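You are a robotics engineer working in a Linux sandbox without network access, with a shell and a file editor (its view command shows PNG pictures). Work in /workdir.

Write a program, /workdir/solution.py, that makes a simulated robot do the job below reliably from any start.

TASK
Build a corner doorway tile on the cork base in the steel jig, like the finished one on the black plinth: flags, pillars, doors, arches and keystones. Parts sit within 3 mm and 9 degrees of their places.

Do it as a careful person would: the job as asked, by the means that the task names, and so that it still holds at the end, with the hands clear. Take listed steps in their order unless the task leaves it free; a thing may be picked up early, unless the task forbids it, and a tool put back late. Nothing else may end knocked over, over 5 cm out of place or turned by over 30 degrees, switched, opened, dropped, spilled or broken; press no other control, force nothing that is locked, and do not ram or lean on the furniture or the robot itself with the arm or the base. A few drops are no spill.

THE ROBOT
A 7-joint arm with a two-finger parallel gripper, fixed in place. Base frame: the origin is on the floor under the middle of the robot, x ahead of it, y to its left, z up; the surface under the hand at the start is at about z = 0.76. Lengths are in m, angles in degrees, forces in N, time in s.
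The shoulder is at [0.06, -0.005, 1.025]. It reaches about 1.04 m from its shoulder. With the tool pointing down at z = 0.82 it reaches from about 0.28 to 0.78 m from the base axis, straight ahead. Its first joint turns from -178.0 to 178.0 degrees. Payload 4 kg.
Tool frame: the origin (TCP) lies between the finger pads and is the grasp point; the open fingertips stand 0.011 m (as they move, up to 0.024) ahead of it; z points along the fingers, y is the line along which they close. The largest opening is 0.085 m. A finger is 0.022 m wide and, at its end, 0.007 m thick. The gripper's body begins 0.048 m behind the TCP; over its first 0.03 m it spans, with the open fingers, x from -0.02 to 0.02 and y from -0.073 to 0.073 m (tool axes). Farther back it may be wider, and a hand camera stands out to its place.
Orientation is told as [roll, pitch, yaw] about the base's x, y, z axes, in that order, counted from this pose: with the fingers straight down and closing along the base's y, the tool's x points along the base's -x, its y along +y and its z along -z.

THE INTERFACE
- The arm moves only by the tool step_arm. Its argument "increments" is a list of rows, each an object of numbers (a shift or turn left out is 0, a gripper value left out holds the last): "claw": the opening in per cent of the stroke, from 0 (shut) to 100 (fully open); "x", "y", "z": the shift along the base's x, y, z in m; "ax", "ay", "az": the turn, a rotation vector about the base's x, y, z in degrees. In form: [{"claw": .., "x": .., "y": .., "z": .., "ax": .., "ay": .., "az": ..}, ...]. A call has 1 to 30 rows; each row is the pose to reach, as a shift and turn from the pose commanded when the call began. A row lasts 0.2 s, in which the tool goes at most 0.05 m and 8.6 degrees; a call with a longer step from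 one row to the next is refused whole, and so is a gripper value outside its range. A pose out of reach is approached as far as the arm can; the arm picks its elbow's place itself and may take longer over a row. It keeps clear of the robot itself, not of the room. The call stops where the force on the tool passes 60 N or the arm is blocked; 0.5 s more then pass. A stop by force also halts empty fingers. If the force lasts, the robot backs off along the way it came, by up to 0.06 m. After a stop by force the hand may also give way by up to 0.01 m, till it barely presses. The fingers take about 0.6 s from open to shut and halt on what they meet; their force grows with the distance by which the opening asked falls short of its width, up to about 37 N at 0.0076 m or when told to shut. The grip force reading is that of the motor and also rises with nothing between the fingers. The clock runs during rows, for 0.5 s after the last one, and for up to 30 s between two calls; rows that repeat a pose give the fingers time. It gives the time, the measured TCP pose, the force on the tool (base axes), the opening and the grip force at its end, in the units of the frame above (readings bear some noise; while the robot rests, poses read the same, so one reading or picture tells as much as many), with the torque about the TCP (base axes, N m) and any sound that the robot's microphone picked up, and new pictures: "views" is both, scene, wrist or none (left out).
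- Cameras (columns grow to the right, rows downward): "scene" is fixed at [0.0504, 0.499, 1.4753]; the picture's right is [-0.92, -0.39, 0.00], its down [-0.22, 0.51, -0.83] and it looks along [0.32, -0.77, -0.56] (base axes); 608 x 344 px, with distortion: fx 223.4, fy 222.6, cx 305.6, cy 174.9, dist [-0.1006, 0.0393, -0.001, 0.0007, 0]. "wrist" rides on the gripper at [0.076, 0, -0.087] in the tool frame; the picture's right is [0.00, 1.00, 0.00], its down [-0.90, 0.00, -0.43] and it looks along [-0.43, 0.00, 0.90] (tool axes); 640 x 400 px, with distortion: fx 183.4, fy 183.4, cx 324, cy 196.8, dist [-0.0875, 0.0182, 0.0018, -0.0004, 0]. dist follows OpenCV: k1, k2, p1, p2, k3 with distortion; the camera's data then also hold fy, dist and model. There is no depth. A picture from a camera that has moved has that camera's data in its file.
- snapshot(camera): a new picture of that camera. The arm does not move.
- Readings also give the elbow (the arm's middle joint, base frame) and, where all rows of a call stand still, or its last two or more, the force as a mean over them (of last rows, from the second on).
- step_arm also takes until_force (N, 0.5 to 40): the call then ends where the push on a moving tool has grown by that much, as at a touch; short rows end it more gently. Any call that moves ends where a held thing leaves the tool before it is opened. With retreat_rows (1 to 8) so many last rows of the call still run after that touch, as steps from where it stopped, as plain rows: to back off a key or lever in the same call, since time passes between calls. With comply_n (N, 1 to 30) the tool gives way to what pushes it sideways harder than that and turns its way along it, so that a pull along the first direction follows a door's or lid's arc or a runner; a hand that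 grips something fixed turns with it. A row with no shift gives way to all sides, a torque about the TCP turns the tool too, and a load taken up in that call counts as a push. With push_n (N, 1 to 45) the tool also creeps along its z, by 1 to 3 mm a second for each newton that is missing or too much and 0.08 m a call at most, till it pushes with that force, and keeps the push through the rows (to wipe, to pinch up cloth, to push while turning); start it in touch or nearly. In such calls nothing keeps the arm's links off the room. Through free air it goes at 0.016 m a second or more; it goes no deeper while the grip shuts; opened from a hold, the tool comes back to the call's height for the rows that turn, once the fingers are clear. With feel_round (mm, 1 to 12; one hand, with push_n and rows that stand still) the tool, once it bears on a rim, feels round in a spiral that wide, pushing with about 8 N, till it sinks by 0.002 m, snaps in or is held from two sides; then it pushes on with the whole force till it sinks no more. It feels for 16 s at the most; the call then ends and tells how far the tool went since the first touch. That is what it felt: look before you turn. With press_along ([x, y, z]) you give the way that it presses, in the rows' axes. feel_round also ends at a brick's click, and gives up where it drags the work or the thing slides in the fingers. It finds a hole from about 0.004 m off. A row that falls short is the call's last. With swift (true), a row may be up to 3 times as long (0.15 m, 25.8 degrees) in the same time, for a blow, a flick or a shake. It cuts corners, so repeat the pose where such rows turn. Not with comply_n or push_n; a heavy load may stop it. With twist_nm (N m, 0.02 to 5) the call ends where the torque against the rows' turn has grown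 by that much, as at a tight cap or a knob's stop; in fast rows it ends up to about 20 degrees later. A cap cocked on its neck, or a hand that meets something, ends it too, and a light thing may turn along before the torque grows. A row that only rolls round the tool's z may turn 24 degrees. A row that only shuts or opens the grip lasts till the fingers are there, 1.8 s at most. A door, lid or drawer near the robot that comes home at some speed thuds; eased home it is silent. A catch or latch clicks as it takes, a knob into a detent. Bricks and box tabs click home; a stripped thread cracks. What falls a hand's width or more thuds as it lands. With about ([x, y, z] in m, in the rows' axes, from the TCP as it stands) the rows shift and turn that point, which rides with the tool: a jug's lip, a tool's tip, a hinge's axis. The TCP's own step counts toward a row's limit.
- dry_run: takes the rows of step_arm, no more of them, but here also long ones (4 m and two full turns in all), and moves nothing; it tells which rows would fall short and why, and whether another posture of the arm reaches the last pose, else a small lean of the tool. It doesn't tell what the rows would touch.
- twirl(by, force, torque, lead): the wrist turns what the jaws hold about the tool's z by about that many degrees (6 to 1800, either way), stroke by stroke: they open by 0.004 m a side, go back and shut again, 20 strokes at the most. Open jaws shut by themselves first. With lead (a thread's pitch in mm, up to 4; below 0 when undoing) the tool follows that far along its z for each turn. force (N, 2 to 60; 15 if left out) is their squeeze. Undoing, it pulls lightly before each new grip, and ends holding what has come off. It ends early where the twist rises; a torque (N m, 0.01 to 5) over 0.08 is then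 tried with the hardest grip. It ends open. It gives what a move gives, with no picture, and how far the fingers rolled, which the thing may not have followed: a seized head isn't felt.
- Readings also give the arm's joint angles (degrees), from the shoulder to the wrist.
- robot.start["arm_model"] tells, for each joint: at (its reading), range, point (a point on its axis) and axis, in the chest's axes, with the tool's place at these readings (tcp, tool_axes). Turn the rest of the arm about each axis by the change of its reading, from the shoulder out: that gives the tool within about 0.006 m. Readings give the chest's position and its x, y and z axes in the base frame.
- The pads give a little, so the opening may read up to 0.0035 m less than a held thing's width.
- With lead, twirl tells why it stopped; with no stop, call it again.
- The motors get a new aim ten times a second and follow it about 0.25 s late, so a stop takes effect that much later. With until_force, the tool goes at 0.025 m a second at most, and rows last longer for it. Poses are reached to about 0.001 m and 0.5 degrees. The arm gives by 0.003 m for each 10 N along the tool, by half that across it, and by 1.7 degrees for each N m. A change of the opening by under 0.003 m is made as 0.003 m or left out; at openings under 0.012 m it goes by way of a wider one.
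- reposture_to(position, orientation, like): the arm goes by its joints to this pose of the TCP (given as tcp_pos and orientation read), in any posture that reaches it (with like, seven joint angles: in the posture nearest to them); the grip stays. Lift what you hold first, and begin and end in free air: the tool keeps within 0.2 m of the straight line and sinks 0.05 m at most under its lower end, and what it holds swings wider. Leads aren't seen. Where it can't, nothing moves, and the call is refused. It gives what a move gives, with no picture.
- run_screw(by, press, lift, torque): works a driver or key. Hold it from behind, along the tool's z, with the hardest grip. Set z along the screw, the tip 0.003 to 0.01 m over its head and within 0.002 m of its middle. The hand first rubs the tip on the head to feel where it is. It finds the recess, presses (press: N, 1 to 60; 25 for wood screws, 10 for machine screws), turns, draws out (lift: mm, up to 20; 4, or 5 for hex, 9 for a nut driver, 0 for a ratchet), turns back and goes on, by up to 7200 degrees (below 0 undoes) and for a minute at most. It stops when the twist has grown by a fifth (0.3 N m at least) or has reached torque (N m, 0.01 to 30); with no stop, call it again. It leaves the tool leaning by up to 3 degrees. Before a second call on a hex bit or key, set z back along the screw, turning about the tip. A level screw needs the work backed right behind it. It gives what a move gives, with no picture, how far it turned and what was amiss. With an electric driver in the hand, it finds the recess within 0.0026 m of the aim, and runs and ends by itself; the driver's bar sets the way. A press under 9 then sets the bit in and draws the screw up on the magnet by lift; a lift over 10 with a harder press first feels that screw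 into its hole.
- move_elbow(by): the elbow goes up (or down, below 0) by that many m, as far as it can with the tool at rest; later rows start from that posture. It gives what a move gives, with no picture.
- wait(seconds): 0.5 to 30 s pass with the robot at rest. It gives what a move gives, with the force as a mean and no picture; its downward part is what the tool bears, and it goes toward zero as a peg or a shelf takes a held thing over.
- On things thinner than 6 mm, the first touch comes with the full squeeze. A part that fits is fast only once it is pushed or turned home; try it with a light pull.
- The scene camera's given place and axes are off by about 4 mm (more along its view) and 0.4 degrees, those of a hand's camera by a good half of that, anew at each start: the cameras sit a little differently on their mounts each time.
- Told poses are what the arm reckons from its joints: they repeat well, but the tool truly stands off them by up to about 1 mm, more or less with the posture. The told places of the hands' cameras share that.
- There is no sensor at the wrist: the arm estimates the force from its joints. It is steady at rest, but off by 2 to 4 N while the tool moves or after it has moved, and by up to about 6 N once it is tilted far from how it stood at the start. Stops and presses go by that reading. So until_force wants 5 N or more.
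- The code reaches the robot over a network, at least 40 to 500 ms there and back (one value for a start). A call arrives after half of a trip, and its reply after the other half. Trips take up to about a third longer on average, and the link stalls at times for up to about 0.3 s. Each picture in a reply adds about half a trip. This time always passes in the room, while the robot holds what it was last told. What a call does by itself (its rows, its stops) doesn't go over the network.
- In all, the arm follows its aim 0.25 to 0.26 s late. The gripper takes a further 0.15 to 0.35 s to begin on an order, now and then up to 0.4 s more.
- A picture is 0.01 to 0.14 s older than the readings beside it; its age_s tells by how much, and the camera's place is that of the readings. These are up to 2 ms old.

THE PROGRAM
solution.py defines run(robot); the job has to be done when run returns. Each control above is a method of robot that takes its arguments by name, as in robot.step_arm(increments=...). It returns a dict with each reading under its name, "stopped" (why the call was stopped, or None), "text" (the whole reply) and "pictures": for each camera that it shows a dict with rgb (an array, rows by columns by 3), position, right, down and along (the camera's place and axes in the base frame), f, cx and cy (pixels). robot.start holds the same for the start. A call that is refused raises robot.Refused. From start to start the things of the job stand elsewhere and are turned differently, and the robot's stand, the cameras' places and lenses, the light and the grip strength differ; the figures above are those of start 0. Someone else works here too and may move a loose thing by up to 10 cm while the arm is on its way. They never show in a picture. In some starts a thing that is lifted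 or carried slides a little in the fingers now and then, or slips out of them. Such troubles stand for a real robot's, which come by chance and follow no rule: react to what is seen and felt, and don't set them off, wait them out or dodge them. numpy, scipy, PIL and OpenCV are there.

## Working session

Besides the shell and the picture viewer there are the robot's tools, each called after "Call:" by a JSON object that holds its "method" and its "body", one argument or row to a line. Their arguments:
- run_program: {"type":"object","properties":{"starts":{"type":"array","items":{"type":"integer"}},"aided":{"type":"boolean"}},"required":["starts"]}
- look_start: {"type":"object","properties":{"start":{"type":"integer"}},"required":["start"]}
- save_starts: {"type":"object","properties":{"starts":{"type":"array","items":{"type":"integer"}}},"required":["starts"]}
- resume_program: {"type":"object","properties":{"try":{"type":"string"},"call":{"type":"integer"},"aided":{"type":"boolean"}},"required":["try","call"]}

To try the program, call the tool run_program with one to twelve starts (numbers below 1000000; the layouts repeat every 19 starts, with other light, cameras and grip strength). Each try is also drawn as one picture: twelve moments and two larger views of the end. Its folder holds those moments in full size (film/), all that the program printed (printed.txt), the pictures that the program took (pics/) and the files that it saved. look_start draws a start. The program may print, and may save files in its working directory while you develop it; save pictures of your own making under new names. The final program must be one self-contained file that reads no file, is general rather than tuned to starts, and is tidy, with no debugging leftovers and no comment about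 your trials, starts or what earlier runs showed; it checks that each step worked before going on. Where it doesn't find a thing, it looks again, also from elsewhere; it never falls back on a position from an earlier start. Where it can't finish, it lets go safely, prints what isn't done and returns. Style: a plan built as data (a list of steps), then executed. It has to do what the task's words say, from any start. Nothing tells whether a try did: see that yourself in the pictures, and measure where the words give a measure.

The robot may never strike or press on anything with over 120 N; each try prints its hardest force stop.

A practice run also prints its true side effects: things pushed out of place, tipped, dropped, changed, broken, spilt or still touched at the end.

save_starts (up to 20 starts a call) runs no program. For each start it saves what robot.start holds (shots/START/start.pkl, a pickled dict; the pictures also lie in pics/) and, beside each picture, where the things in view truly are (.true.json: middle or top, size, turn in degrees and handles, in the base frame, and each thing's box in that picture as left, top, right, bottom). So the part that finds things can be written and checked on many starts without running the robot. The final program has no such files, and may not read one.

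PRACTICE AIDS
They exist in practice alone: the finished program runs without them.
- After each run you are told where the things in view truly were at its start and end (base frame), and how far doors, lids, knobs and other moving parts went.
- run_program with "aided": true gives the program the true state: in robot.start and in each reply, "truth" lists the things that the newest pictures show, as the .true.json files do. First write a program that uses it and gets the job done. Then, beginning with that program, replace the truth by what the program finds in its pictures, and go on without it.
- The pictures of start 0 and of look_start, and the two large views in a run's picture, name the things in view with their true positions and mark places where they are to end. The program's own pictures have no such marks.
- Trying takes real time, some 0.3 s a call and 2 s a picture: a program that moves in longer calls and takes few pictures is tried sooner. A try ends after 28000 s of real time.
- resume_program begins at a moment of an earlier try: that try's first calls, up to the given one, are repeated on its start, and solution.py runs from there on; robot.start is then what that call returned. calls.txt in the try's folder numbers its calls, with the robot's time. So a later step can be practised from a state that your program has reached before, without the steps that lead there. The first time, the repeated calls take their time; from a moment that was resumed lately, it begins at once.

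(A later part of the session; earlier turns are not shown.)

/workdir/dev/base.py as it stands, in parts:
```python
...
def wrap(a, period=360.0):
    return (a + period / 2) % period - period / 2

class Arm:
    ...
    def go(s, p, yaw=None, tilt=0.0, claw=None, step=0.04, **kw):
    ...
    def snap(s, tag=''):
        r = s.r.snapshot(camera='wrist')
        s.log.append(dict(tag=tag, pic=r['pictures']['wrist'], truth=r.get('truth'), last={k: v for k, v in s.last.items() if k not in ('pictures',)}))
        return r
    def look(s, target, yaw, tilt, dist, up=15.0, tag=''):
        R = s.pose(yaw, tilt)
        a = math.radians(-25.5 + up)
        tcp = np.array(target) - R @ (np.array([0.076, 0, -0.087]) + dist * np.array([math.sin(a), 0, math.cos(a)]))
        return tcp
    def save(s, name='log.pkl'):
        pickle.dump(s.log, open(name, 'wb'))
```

Call:
{"method": "run_program", "body": {
  "starts": [12],
  "aided": true
}}

```text
start 12: the program ran to its end; ended at 61 s after 57 calls; force stops 0; side effects: none; picture: runs/003_start12/film.png
truly, at the start (base frame, m): holed floor flag middle [0.215, -0.271, 0.764], turned 155.0 degrees; holed floor flag middle [0.306, -0.188, 0.764], turned -94.0 degrees; holed floor flag middle [0.428, -0.081, 0.764], turned -9.0 degrees; plain floor flag middle [0.546, -0.229, 0.764], turned -3.0 degrees; corner pillar middle [0.271, -0.252, 0.798], turned 149.0 degrees; door jamb middle [0.2, -0.463, 0.788], turned -70.0 degrees; door jamb middle [0.397, -0.143, 0.788], turned 75.0 degrees; plank door middle [0.262, -0.411, 0.795], turned -147.0 degrees; plank door middle [0.239, -0.376, 0.795], turned -147.0 degrees; stone arch middle [0.322, -0.345, 0.774], turned 170.0 degrees; stone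 arch middle [0.474, -0.029, 0.774], turned 137.0 degrees; ochre keystone middle [0.548, -0.12, 0.768], turned -64.0 degrees; ochre keystone middle [0.63, -0.17, 0.768], turned -41.0 degrees; finished sample tile middle [0.622, -0.021, 0.818], turned -135.0 degrees; steel tile jig middle [0.421, -0.251, 0.777], turned -135.0 degrees; rough plaster cast middle [0.502, -0.361, 0.766], turned -135.0 degrees
truly, at the end (base frame, m): holed floor flag middle [0.215, -0.271, 0.764], turned 155.0 degrees; holed floor flag middle [0.306, -0.188, 0.764], turned -94.0 degrees; holed floor flag middle [0.428, -0.081, 0.764], turned -9.0 degrees; plain floor flag middle [0.546, -0.229, 0.764], turned -3.0 degrees; corner pillar middle [0.271, -0.252, 0.798], turned 149.0 degrees; door jamb middle [0.2, -0.463, 0.788], turned -70.0 degrees; door jamb middle [0.397, -0.143, 0.788], turned 75.0 degrees; plank door middle [0.262, -0.411, 0.795], turned -147.0 degrees; plank door middle [0.239, -0.376, 0.795], turned -147.0 degrees; stone arch middle [0.322, -0.345, 0.774], turned 170.0 degrees; stone arch middle [0.474, -0.029, 0.774], turned 137.0 degrees; ochre keystone middle [0.548, -0.12, 0.768], turned -64.0 degrees; ochre keystone middle [0.63, -0.17, 0.768], turned -41.0 degrees; finished sample tile middle [0.622, -0.021, 0.818], turned -135.0 degrees; open tile box middle [0.781, -0.074, 0.777], turned -135.0 degrees; basing gravel tub middle [0.764, -0.269, 0.793], turned -135.0 degrees
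ed sample tile', 'centre': [0.622, -0.021, 0.818], 'size': [0.104, 0.104, 0.115], 'yaw': -135.0, 'tilt': 0, 'foot_top_z': [0.76, 0.875]}, {'name': 'steel tile jig', 'centre': [0.421, -0.251, 0.777], 'size': [0.12, 0.12, 0.033], 'yaw': -135.0, 'tilt': 0, 'foot_top_z': [0.76, 0.793]}, {'name': 'rough plaster cast', 'centre': [0.502, -0.361, 0.766], 'size': [0.102, 0.076, 0.013], 'yaw': -135.0, 'tilt': 0, 'foot_top_z': [0.76, 0.773]}]
45 0 [0.668 0.025 0.913] [0.6688, 0.0255, 0.9132] [0.0, 0.0, 45.2] [13.9, 48.2, 26.4, 60.2, -20.0, 75.6, -125.2]
45 30 [0.646 0.003 0.91 ] [0.646, 0.0024, 0.9107] [0.0, -30.0, 44.7] [-7.2, 34.6, 8.7, 93.4, -45.3, 44.9, -90.7]
45 45 [0.643 0.    0.91 ] [0.6439, 0.0004, 0.9093] [0.2, -44.9, 44.8] [-28.5, 37.2, -12.8, 102.0, -61.8, 36.9, -65.7]
90 0 [0.622 0.045 0.913] [0.6217, 0.0446, 0.9127] [0.1, 0.2, 89.8] [8.0, 40.6, 6.6, 72.3, -4.5, 67.4, -91.5]
90 35 [0.622 0.013 0.91 ] [0.6217, 0.0132, 0.91] [-0.3, -34.9, 90.2] [-19.9, 47.3, -7.0, 71.1, -29.8, 73.8, -63.5]
135 0 [0.576 0.025 0.913] [0.5754, 0.0258, 0.9125] [-0.2, -0.1, 134.7] [0.4, 34.7, -3.7, 83.6, 2.2, 61.6, -49.7]
135 35 [0.598 0.003 0.91 ] [0.5986, 0.0033, 0.9106] [-0.2, -35.1, 135.0] [-13.5, 61.3, -9.3, 41.1, -13.3, 105.8, -38.6]
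180 20 [ 0.581 -0.021  0.91 ] [0.5812, -0.0205, 0.9106] [0.3, -20.0, -179.9] [-7.1, 51.7, -12.9, 55.3, 9.5, 94.0, -3.7]
225 0 [ 0.576 -0.067  0.913] [0.576, -0.0671, 0.9124] [0.1, -0.1, -135.0] [-21.8, 37.8, -24.6, 82.0, 16.6, 63.9, 39.4]
225 30 [ 0.598 -0.045  0.91 ] [0.5984, -0.045, 0.91] [0.0, -29.9, -134.9] [0.5, 56.6, -14.1, 49.3, 28.5, 100.4, 32.9]
270 30 [ 0.622 -0.055  0.91 ] [0.6223, -0.0541, 0.91] [0.2, -30.0, -90.0] [-0.8, 46.2, -20.9, 73.4, 45.3, 77.0, 58.3]
315 0 [ 0.668 -0.067  0.913] [0.6687, -0.0674, 0.9134] [0.1, 0.1, -45.1] [-22.8, 53.5, -41.3, 57.5, 32.6, 79.1, 123.1]
315 35 [ 0.646 -0.045  0.91 ] [0.647, -0.0451, 0.9103] [0.0, -34.9, -45.0] [-5.7, 36.4, -23.6, 97.4, 64.9, 47.7, 77.7]
350 40 [ 0.65  -0.026  0.91 ] [0.6501, -0.0257, 0.9092] [0.1, -39.8, -10.2] [-15.2, 30.9, -22.7, 112.7, 96.9, 18.2, 78.8]
time_s: 61.0
tcp_pos: [0.6501, -0.0257, 0.9092]
orientation: [0.1, -39.8, -10.2]
ft_force: [-2.6, -0.2, -3.1]
torque: [0.05, -0.56, 0.13]
grip_width: 0.0853
gripper_force: 0.1
joint angles: [-15.2, 30.9, -22.7, 112.7, 96.9, 18.2, 78.8]
elbow: [0.2649, -0.062, 1.3871]
joints allow a turn about the tool's z of: [260.0, -180.0]
chest position: [-0.0, -0.0, 1.0248]
chest axes: [[1.0, 0.0, 0.0], [0.0, 1.0, 0.0], [0.0, 0.0, 1.0]]
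```

```bash
cd /workdir; ls runs/003_start12 runs/003_start12/pics | head -30; cat > dev/sheet.py <<'EOF'
import pickle,sys,cv2,numpy as np
def sheet(log, idx, crop, scale, cols, out='/tmp/a.png', gamma=0.8):
    ims=[]
    for i in idx:
        im=log[i]['pic']['rgb'][crop[1]:crop[3],crop[0]:crop[2],::-1]
        im=(255*(im/255.)**gamma).astype(np.uint8)
        im=cv2.resize(im,None,fx=scale,fy=scale,interpolation=cv2.INTER_CUBIC)
        cv2.putText(im,f"{i} {log[i]['tag']}",(5,18),0,0.6,(0,255,255),1)
        ims.append(im)
    while len(ims)%cols: ims.append(ims[0]*0)
    cv2.imwrite(out,np.vstack([np.hstack(ims[k:k+cols]) for k in range(0,len(ims),cols)]))
EOF
cd dev; python3 -c "
from sheet import *
log=pickle.load(open('../runs/003_start12/log.pkl','rb'))
sheet(log,range(0,6),(214,10,434,250),2.8,3)
sheet(log,range(6,14),(214,10,434,250),2.2,4,'/tmp/b.png')
"
```

```text
runs/003_start12:
calls.txt
film
film.png
log.pkl
pics
printed.txt
solution.py

runs/003_start12/pics:
000_scene.json
000_scene.png
000_wrist.json
000_wrist.png
006_wrist.json
006_wrist.png
010_wrist.json
010_wrist.png
015_wrist.json
015_wrist.png
020_wrist.json
020_wrist.png
025_wrist.json
025_wrist.png
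029_wrist.json
029_wrist.png
034_wrist.json
034_wrist.png
039_wrist.json
039_wrist.png
```

View /tmp/a.png

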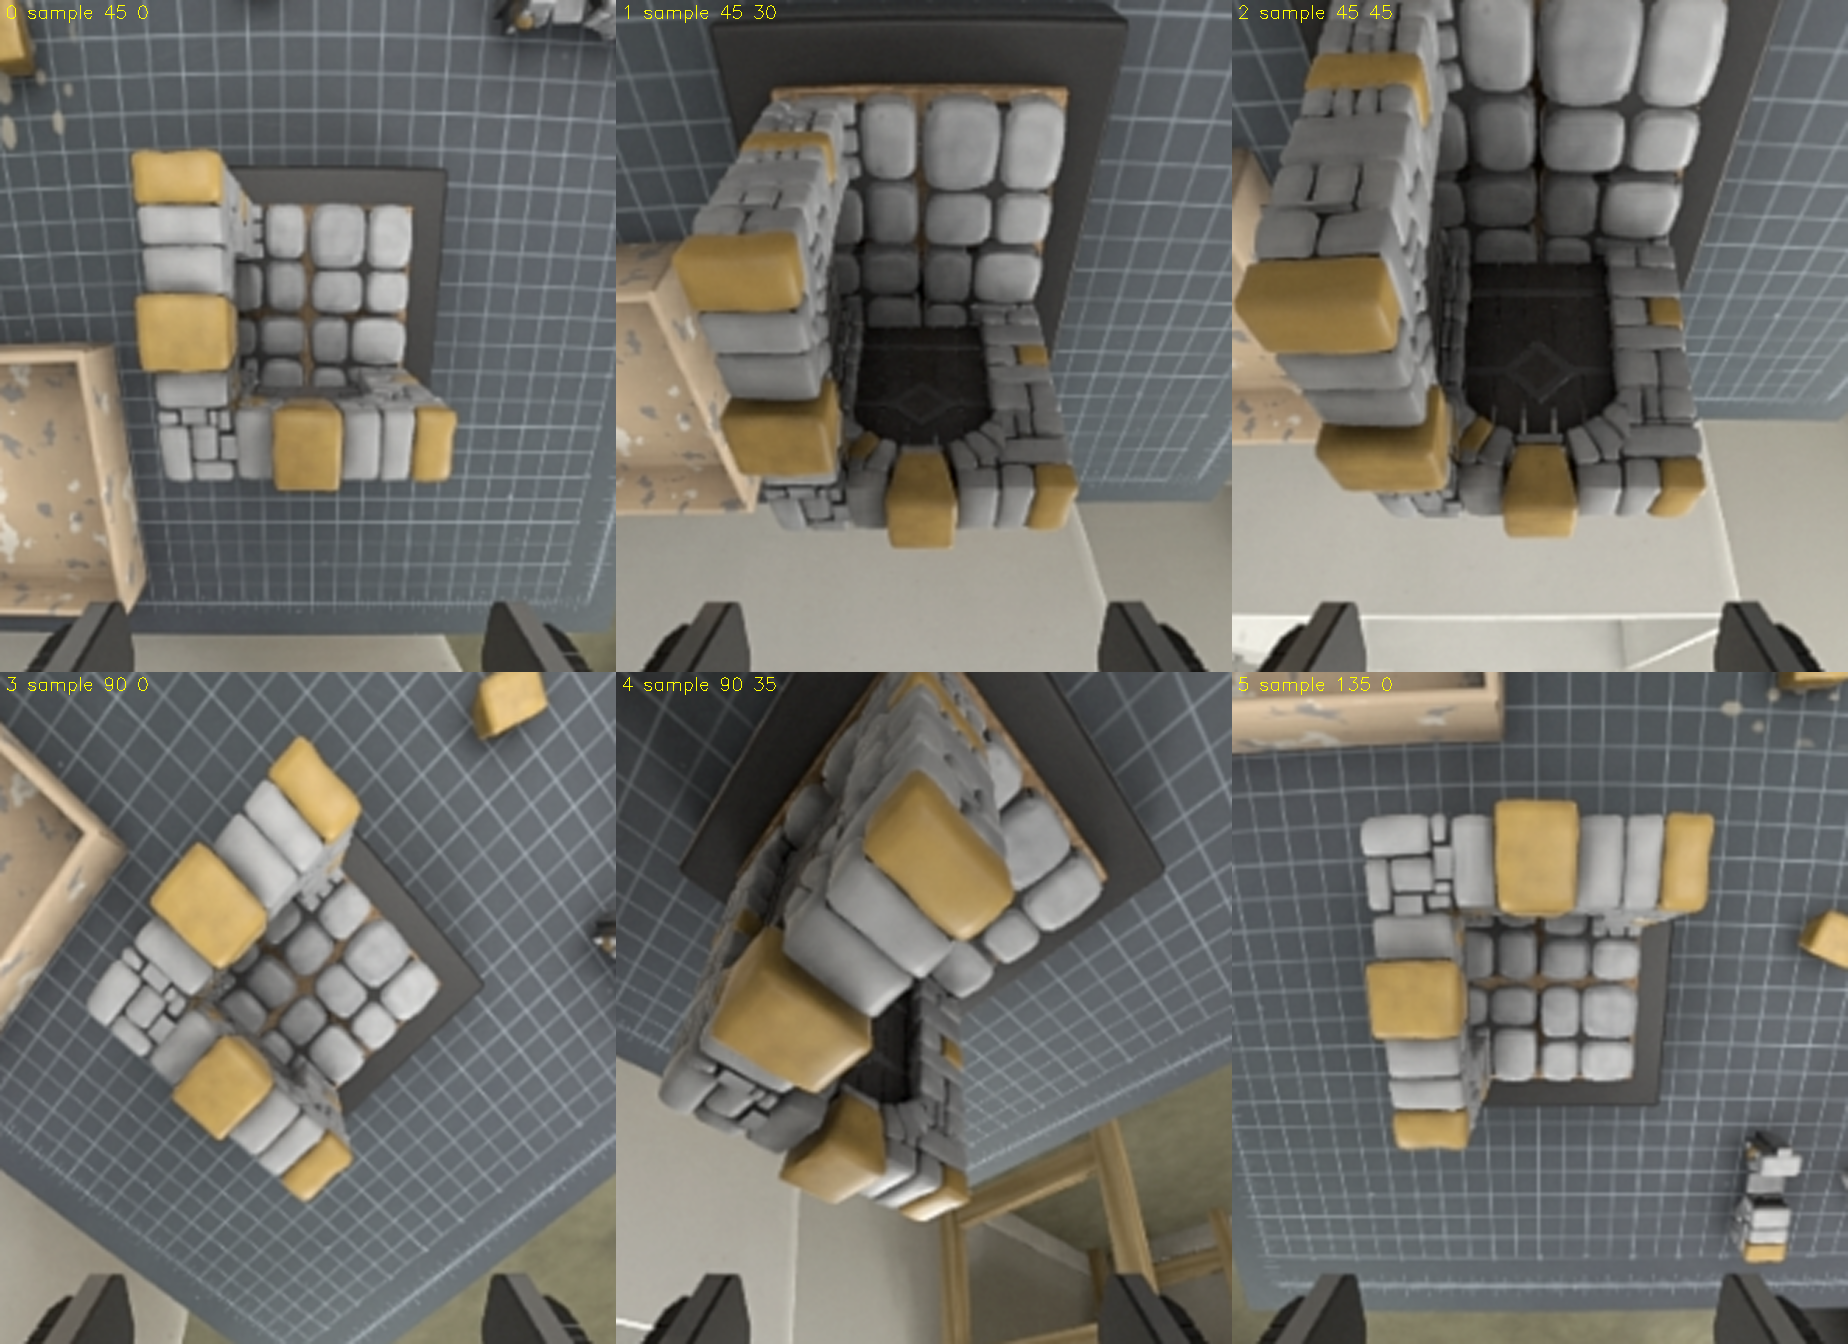

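View /tmp/b.png

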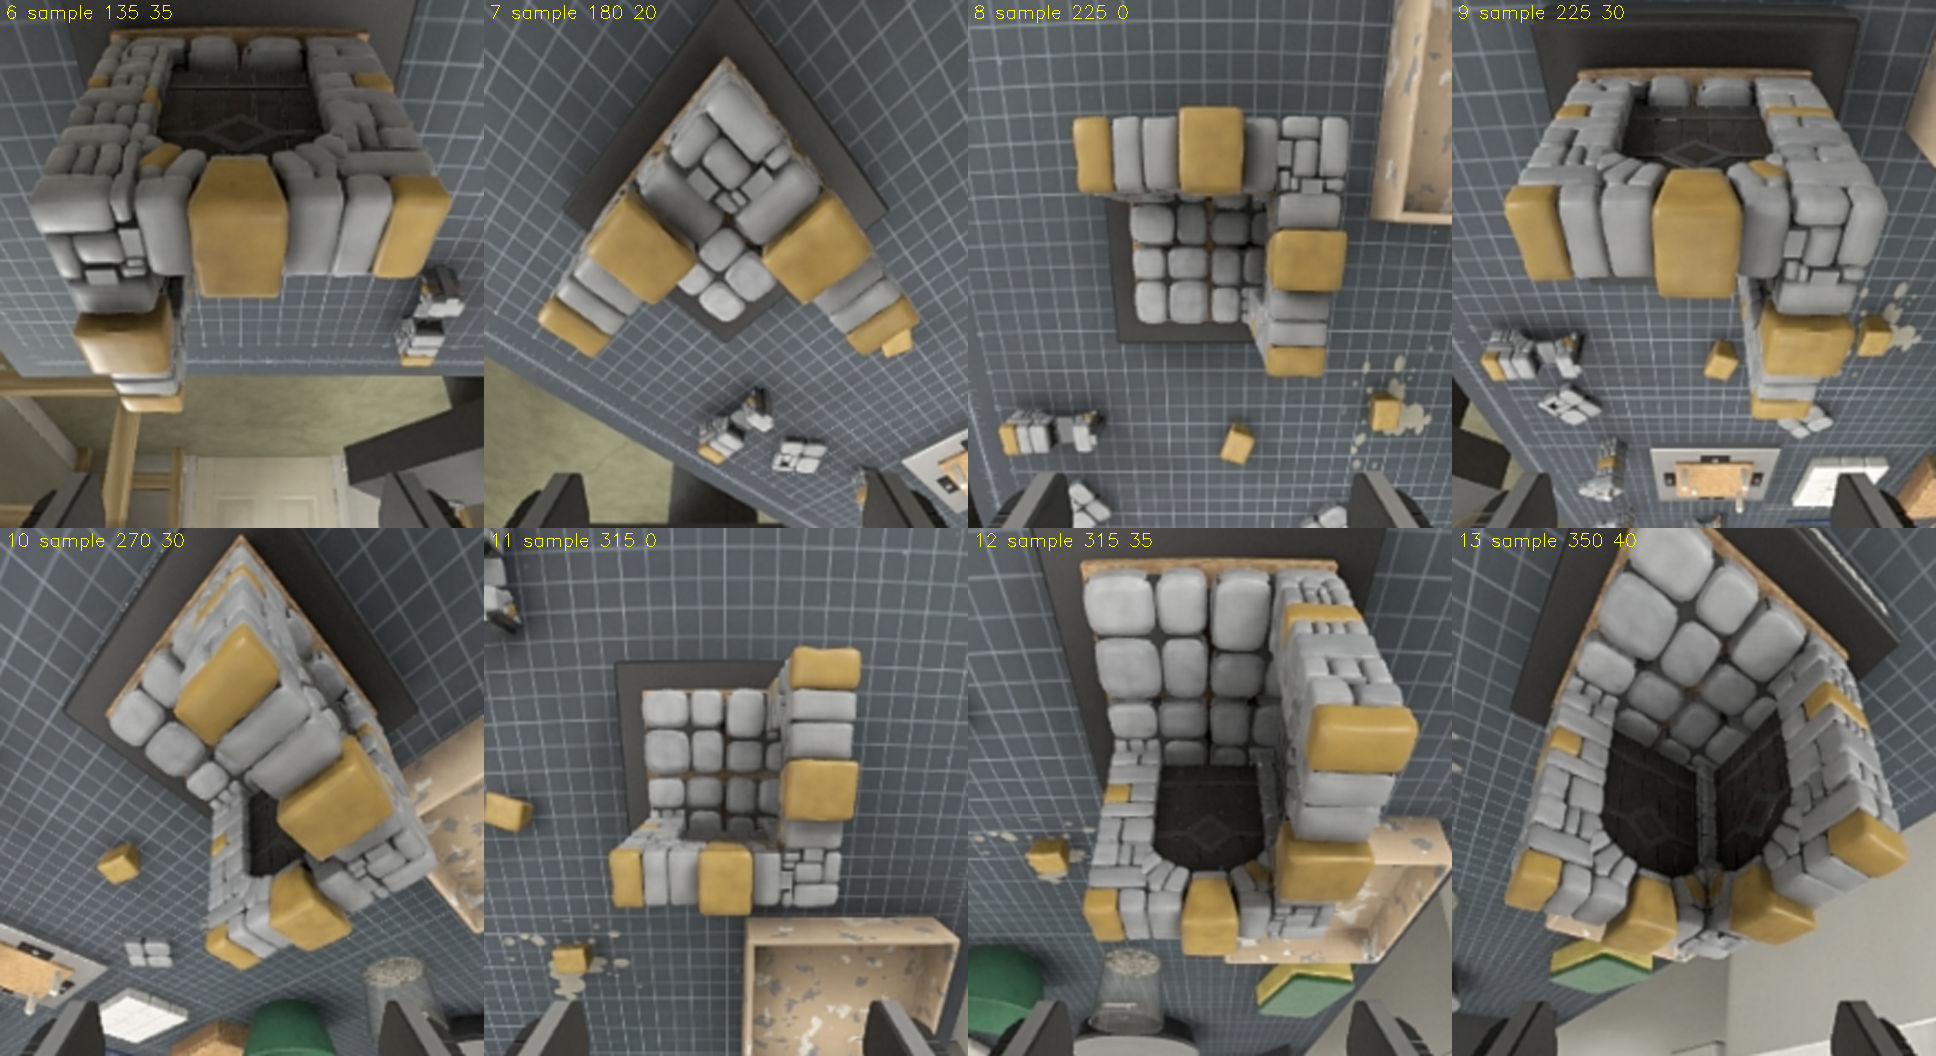

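```bash
cd /workdir; cat > dev/ex2.py <<'EOF'
def run(robot):
    a = Arm(robot)
    things = [('pillar', (0.271, -0.252, 0.815), 149), ('jamb', (0.397, -0.143, 0.80), 75), ('jig', (0.421, -0.251, 0.78), -135),
              ('arch', (0.474, -0.029, 0.775), 137), ('flag', (0.428, -0.081, 0.765), -9), ('key', (0.548, -0.12, 0.768), -64), ('door', (0.239, -0.376, 0.80), -147)]
    a.go([0.4, -0.2, 0.95], 90)
    for name, S, y0 in things:
        az = math.degrees(math.atan2(S[1], S[0] - 0.06))
        yaws = sorted([az + 180 + wrap(y0 + k * 90 - az - 180) for k in range(4)], reverse=a.yaw > az + 180)
        for yaw in yaws:
            for tilt, dist, up in [(0, .14, 25), (45, .11, 22)]:
                t = a.look(S, yaw, tilt, dist, up=up)
                zmin = 0.865 if name in ('pillar', 'door', 'jamb', 'jig') else 0.845
                if t[2] < zmin:
                    d = 0.01
                    while t[2] < zmin:
                        t = a.look(S, yaw, tilt, dist + d, up=up); d += 0.005
                a.go([a.p[0], a.p[1], 0.90], None, a.tilt)
                a.go([t[0], t[1], 0.90], yaw, tilt)
                r = a.go(t, yaw, tilt)
                a.snap(f'{name} {wrap(yaw - y0):.0f} {tilt}')
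    a.save()
EOF
cat dev/base.py dev/ex2.py > solution.py
```

```text
(no output)
```

Call:
{"method": "run_program", "body": {
  "starts": [12],
  "aided": true
}}

```text
start 12: the program ran to its end; ended at 314 s after 225 calls; force stops 0; side effects: none; picture: runs/004_start12/film.png
truly, at the start (base frame, m): holed floor flag middle [0.215, -0.271, 0.764], turned 155.0 degrees; holed floor flag middle [0.306, -0.188, 0.764], turned -94.0 degrees; holed floor flag middle [0.428, -0.081, 0.764], turned -9.0 degrees; plain floor flag middle [0.546, -0.229, 0.764], turned -3.0 degrees; corner pillar middle [0.271, -0.252, 0.798], turned 149.0 degrees; door jamb middle [0.2, -0.463, 0.788], turned -70.0 degrees; door jamb middle [0.397, -0.143, 0.788], turned 75.0 degrees; plank door middle [0.262, -0.411, 0.795], turned -147.0 degrees; plank door middle [0.239, -0.376, 0.795], turned -147.0 degrees; stone arch middle [0.322, -0.345, 0.774], turned 170.0 degrees; stone arch middle [0.474, -0.029, 0.774], turned 137.0 degrees; ochre keystone middle [0.548, -0.12, 0.768], turned -64.0 degrees; ochre keystone middle [0.63, -0.17, 0.768], turned -41.0 degrees; finished sample tile middle [0.622, -0.021, 0.818], turned -135.0 degrees; steel tile jig middle [0.421, -0.251, 0.777], turned -135.0 degrees; rough plaster cast middle [0.502, -0.361, 0.766], turned -135.0 degrees
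truly, at the end (base frame, m): holed floor flag middle [0.215, -0.271, 0.764], turned 155.0 degrees; holed floor flag middle [0.306, -0.188, 0.764], turned -94.0 degrees; holed floor flag middle [0.428, -0.081, 0.764], turned -9.0 degrees; plain floor flag middle [0.546, -0.229, 0.764], turned -3.0 degrees; corner pillar middle [0.271, -0.252, 0.798], turned 149.0 degrees; door jamb middle [0.2, -0.463, 0.788], turned -70.0 degrees; door jamb middle [0.397, -0.143, 0.788], turned 75.0 degrees; plank door middle [0.262, -0.411, 0.795], turned -147.0 degrees; plank door middle [0.239, -0.376, 0.795], turned -147.0 degrees; stone arch middle [0.322, -0.345, 0.774], turned 170.0 degrees; stone arch middle [0.474, -0.029, 0.774], turned 137.0 degrees; ochre keystone middle [0.548, -0.12, 0.768], turned -64.0 degrees; ochre keystone middle [0.63, -0.17, 0.768], turned -41.0 degrees; slotted parts holder middle [0.251, -0.393, 0.769], turned -147.0 degrees; steel tile jig middle [0.421, -0.251, 0.777], turned -135.0 degrees; single doorway tile middle [0.251, -0.569, 0.789], turned -135.0 degrees
```

```bash
cd /workdir/dev; cat >> sheet.py <<'EOF'
def proj(pic,P):
    P=np.atleast_2d(P)-pic['position']
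    x=P@pic['right'];y=P@pic['down'];z=P@pic['along']
    x=x/z;y=y/z;k1,k2,p1,p2,k3=pic['dist'];r=x*x+y*y;g=1+k1*r+k2*r*r
    return np.stack([pic['cx']+pic['f']*(x*g+2*p1*x*y+p2*(r+2*x*x)),pic['cy']+pic['fy']*(y*g+p1*(r+2*y*y)+2*p2*x*y)],-1)
def virt(pic,P,half,n,upv=None):
    """undistorted virtual view centred on P, half-size in m"""
    P=np.array(P);d=P-pic['position'];d/=np.linalg.norm(d)
    r=pic['right']-d*(pic['right']@d);r/=np.linalg.norm(r);dn=np.cross(d,r)
    if abs(d[2])<0.9: r=-r;dn=-dn
    g=np.linspace(-half,half,n);X,Y=np.meshgrid(g,g)
    uv=proj(pic,P+X.reshape(-1,1)*r+Y.reshape(-1,1)*dn).reshape(n,n,2).astype(np.float32)
    return cv2.remap(pic['rgb'],uv[...,0],uv[...,1],cv2.INTER_LANCZOS4)[...,::-1].copy()
def sheet2(log,idx,P,half,n,cols,out='/tmp/a.png',gamma=0.8):
    ims=[]
    for i in idx:
        im=(255*(virt(log[i]['pic'],P,half,n)/255.)**gamma).astype(np.uint8)
        cv2.putText(im,f"{i} {log[i]['tag']}",(5,18),0,0.6,(0,255,255),1);ims.append(im)
    while len(ims)%cols: ims.append(ims[0]*0)
    cv2.imwrite(out,np.vstack([np.hstack(ims[k:k+cols]) for k in range(0,len(ims),cols)]))
EOF
python3 -c "
from sheet import *
log=pickle.load(open('../runs/004_start12/log.pkl','rb'))
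o=lambda k:[k,k+2,k+4,k+6,k+1,k+3,k+5,k+7]
sheet2(log,o(0),(0.271, -0.252, 0.805),.04,420,4)
sheet2(log,o(8),(0.397, -0.143, 0.79),.033,420,4,'/tmp/b.png')
sheet2(log,o(16),(0.421, -0.251, 0.775),.065,420,4,'/tmp/c.png')
sheet2(log,o(24),(0.474, -0.029, 0.775),.036,420,4,'/tmp/d.png')
"
```

```text
(no output)
```

View /tmp/a.png

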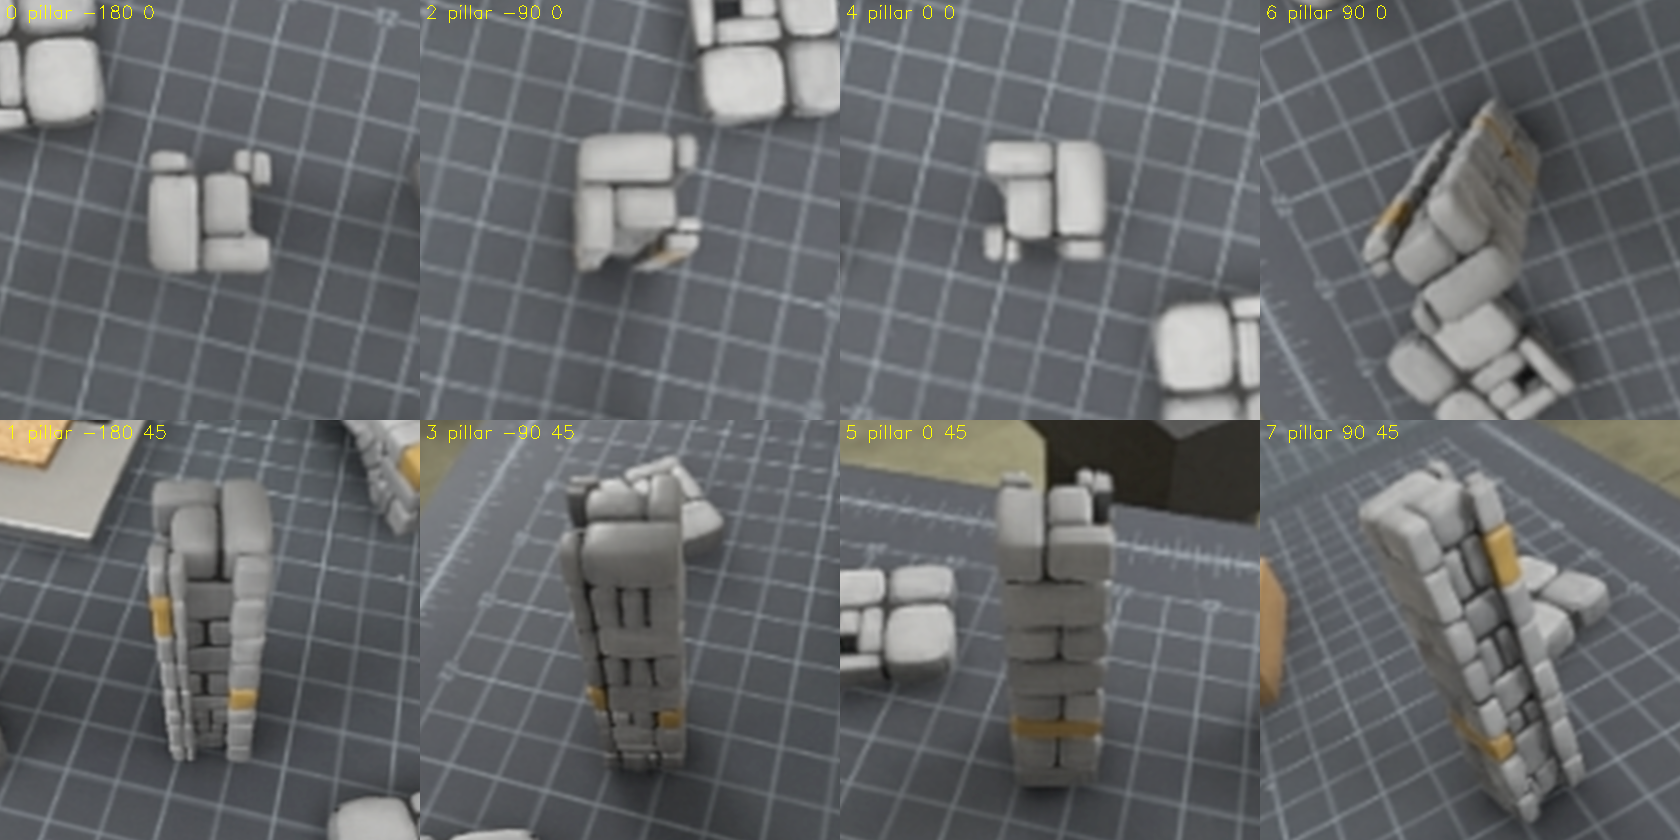

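View /tmp/b.png

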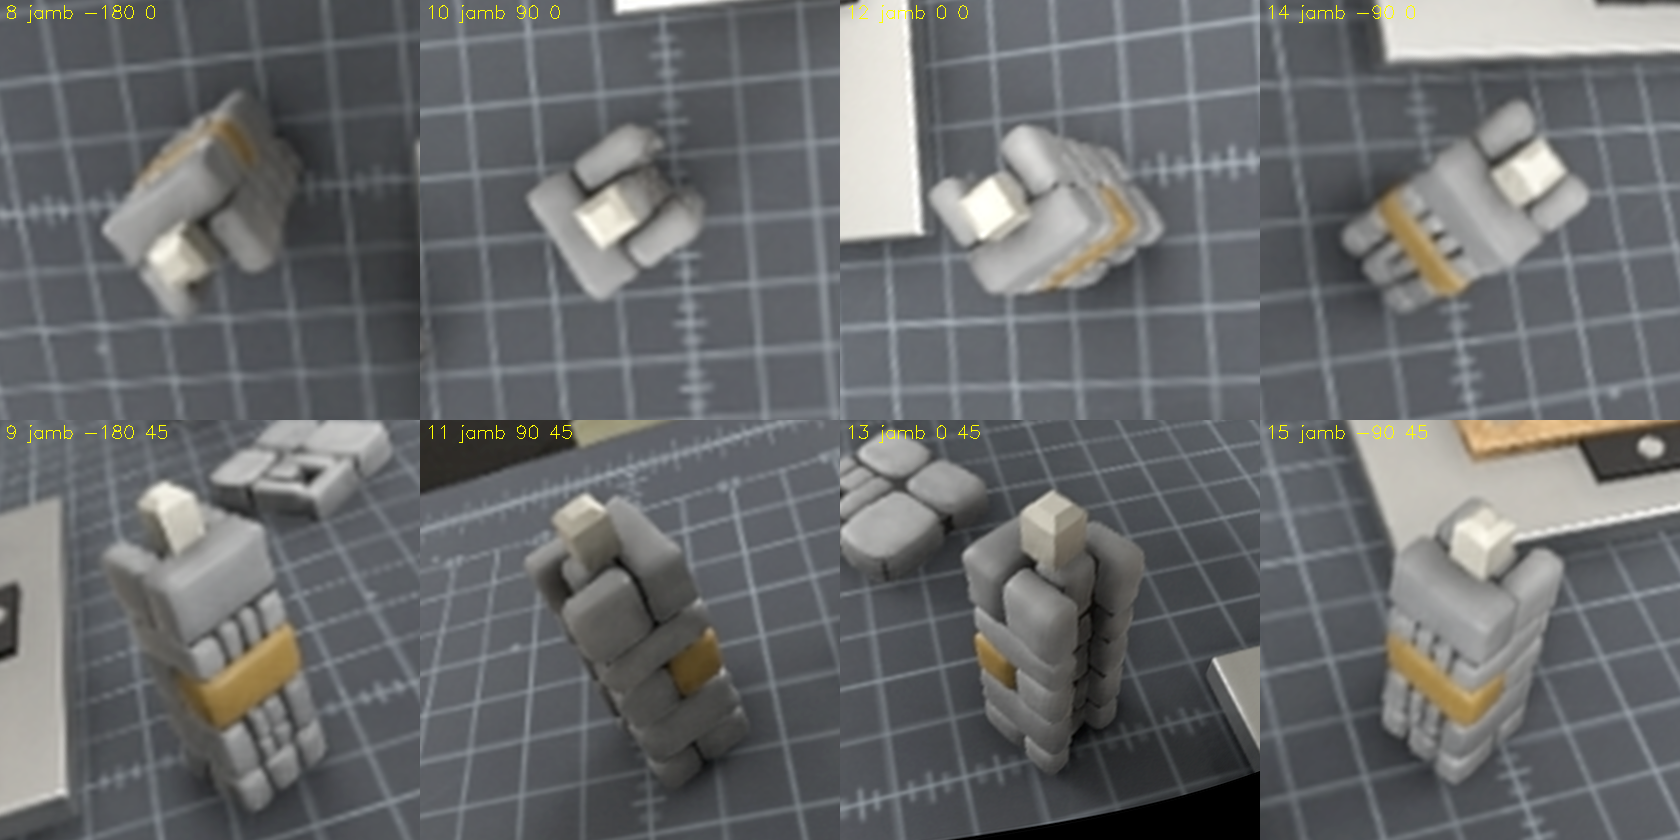

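View /tmp/c.png

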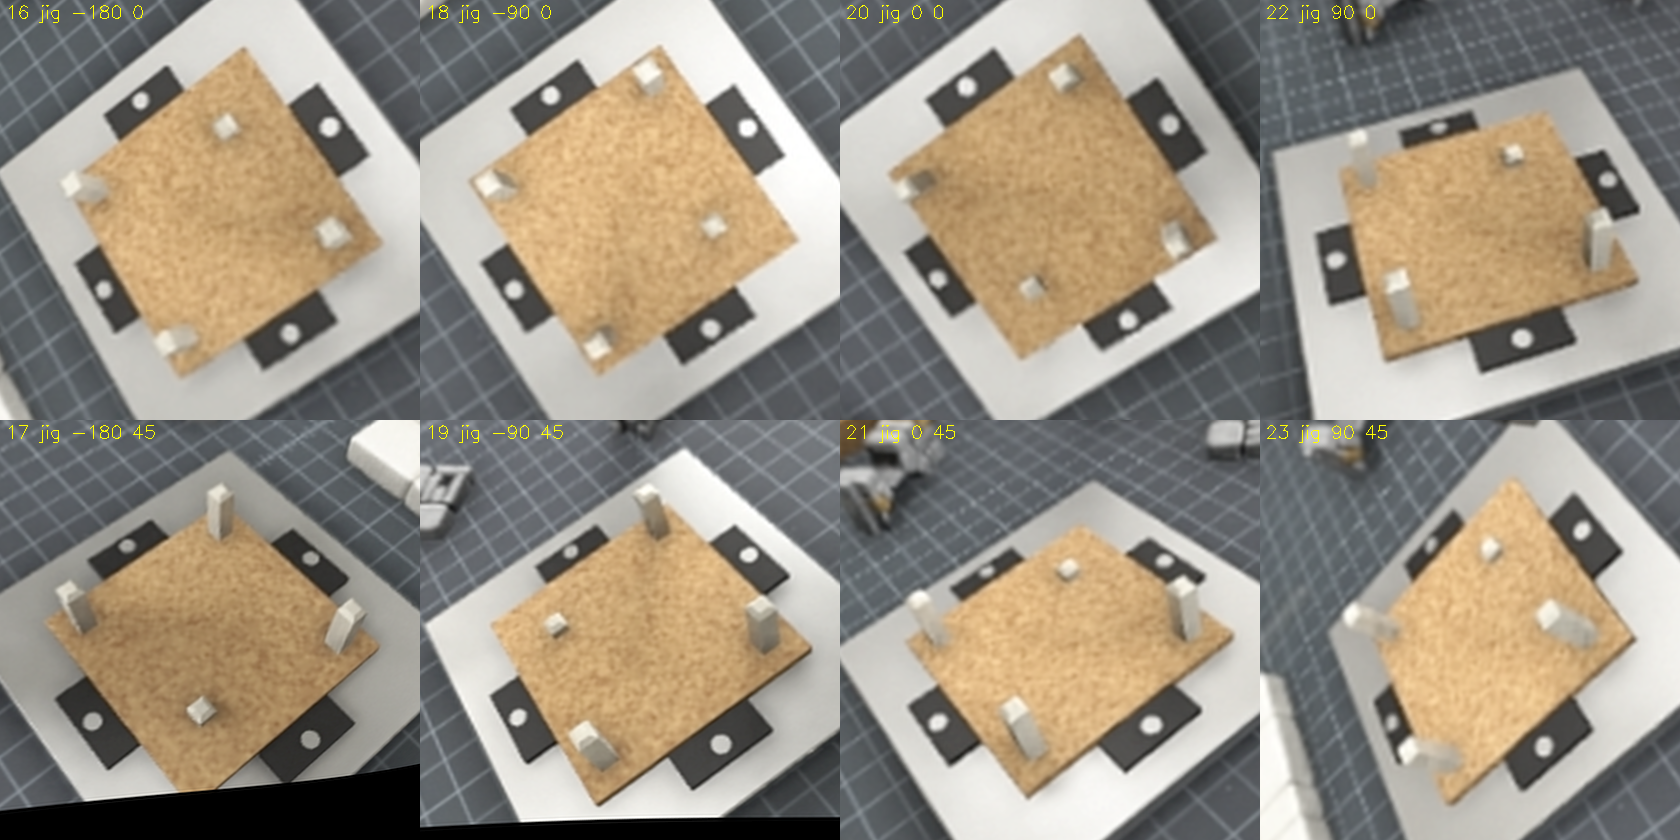

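View /tmp/d.png

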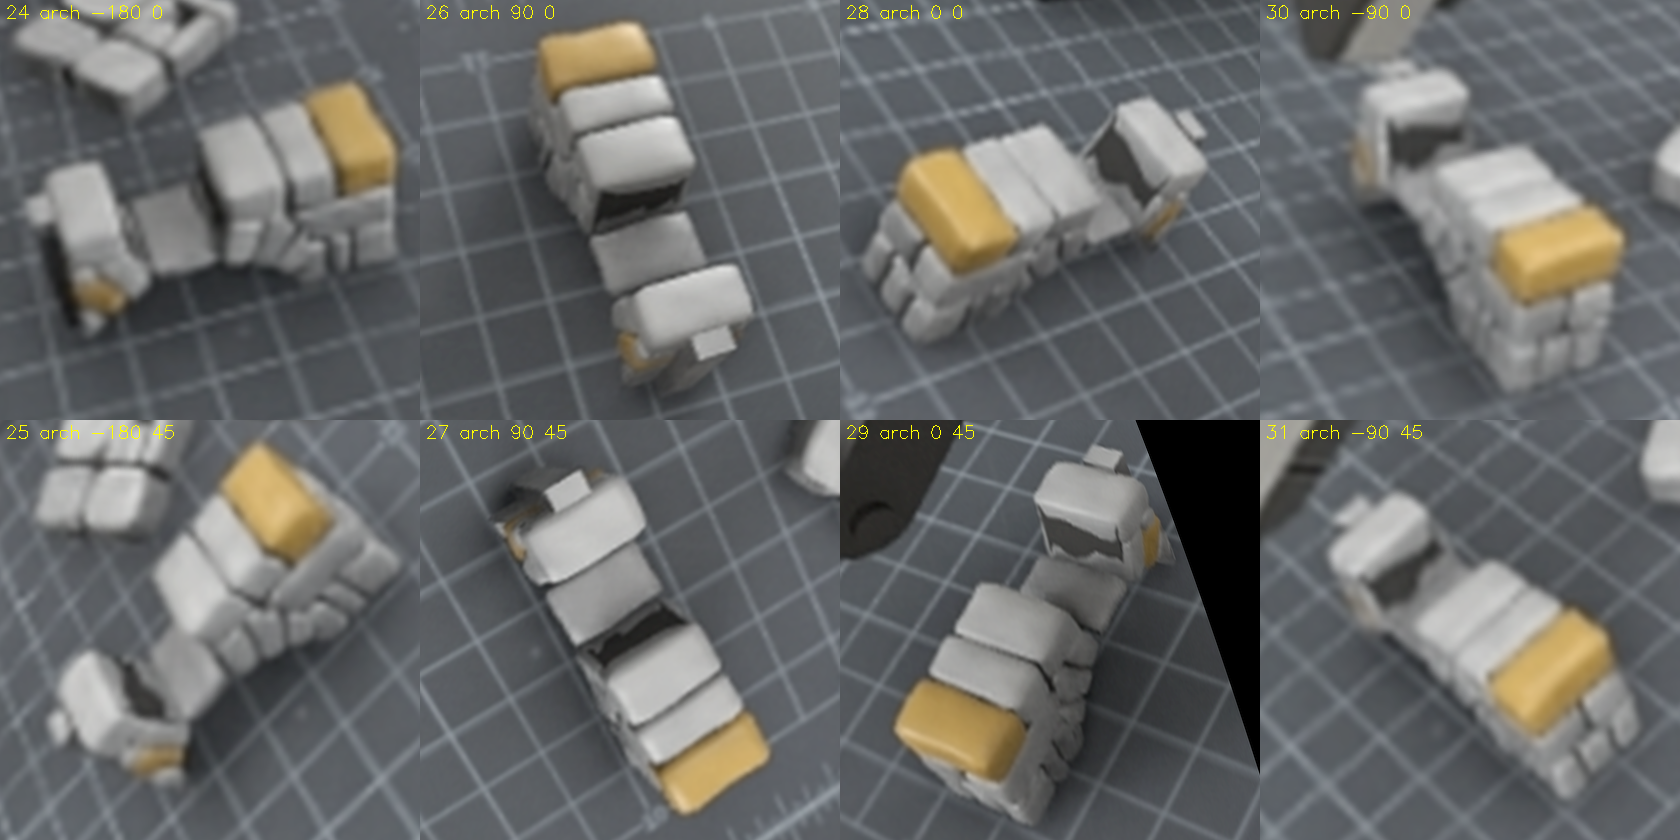

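```bash
cd /workdir/dev; python3 -c "
from sheet import *
log=pickle.load(open('../runs/004_start12/log.pkl','rb'))
o=lambda k:[k,k+2,k+4,k+6,k+1,k+3,k+5,k+7]
sheet2(log,o(32),(0.428, -0.081, 0.765),.03,380,4)
sheet2(log,o(40),(0.548, -0.12, 0.768),.02,380,4,'/tmp/b.png')
sheet2(log,o(48),(0.25, -0.393, 0.79),.055,420,4,'/tmp/c.png')
for i in (4,5,6,7,8,22,24): print(log[i]['tag'],log[i]['last']['orientation'],log[i]['last']['joint angles'],log[i]['last']['stopped'])
print(log[6]['last']['text'])
a=cv2.imread('/tmp/a.png');b=cv2.imread('/tmp/b.png');cv2.imwrite('/tmp/a.png',np.vstack([a,b]))
"; sed -n 22,32p ../runs/004_start12/calls.txt | cut -c1-300
```

```text
pillar 0 0 [0.0, 10.8, 148.8] [-113.2, 66.5, -110.6, 140.4, -110.7, -79.1, 117.4] None
pillar 0 45 [-0.1, -34.5, 148.9] [-82.4, 64.8, -76.8, 96.7, -135.9, -102.2, 141.2] None
pillar 90 0 [0.3, -6.5, -155.8] [-93.8, 84.5, -114.3, 118.7, -107.4, -114.7, 175.3] None
pillar 90 45 [32.8, -41.2, -170.0] [-50.1, 55.8, -63.1, 123.1, -112.5, -102.4, 145.6] None
jamb -180 0 [0.2, -6.7, -140.0] [-68.4, 76.3, -102.9, 110.4, -107.8, -103.6, 175.3] None
jig 90 0 [15.2, -25.8, -151.3] [-51.8, 66.5, -84.0, 93.7, -102.1, -110.6, 174.4] None
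arch -180 0 [15.1, -25.6, -149.3] [-19.4, 61.5, -67.8, 83.8, -117.7, -102.9, 160.0] None
time_s: 44.1
tcp_pos: [0.2458, -0.2879, 0.8676]
orientation: [0.3, -6.5, -155.8]
ft_force: [1.4, 0.9, -0.3]
torque: [-0.13, 0.18, 0.06]
grip_width: 0.0853
gripper_force: 0.2
joint angles: [-93.8, 84.5, -114.3, 118.7, -107.4, -114.7, 175.3]
elbow: [0.018, -0.416, 1.0709]
joints allow a turn about the tool's z of: [360.0, 0.0]
chest position: [-0.0, -0.0, 1.0248]
chest axes: [[1.0, 0.0, 0.0], [0.0, 1.0, 0.0], [0.0, 0.0, 1.0]]
22 36.2 s step_arm
23 38.1 s step_arm
24 39.1 s step_arm
25 39.4 s snapshot
26 40.5 s step_arm
27 43.0 s step_arm
28 44.1 s step_arm
29 44.4 s snapshot
30 45.4 s step_arm
31 47.4 s step_arm
32 48.3 s step_arm
```

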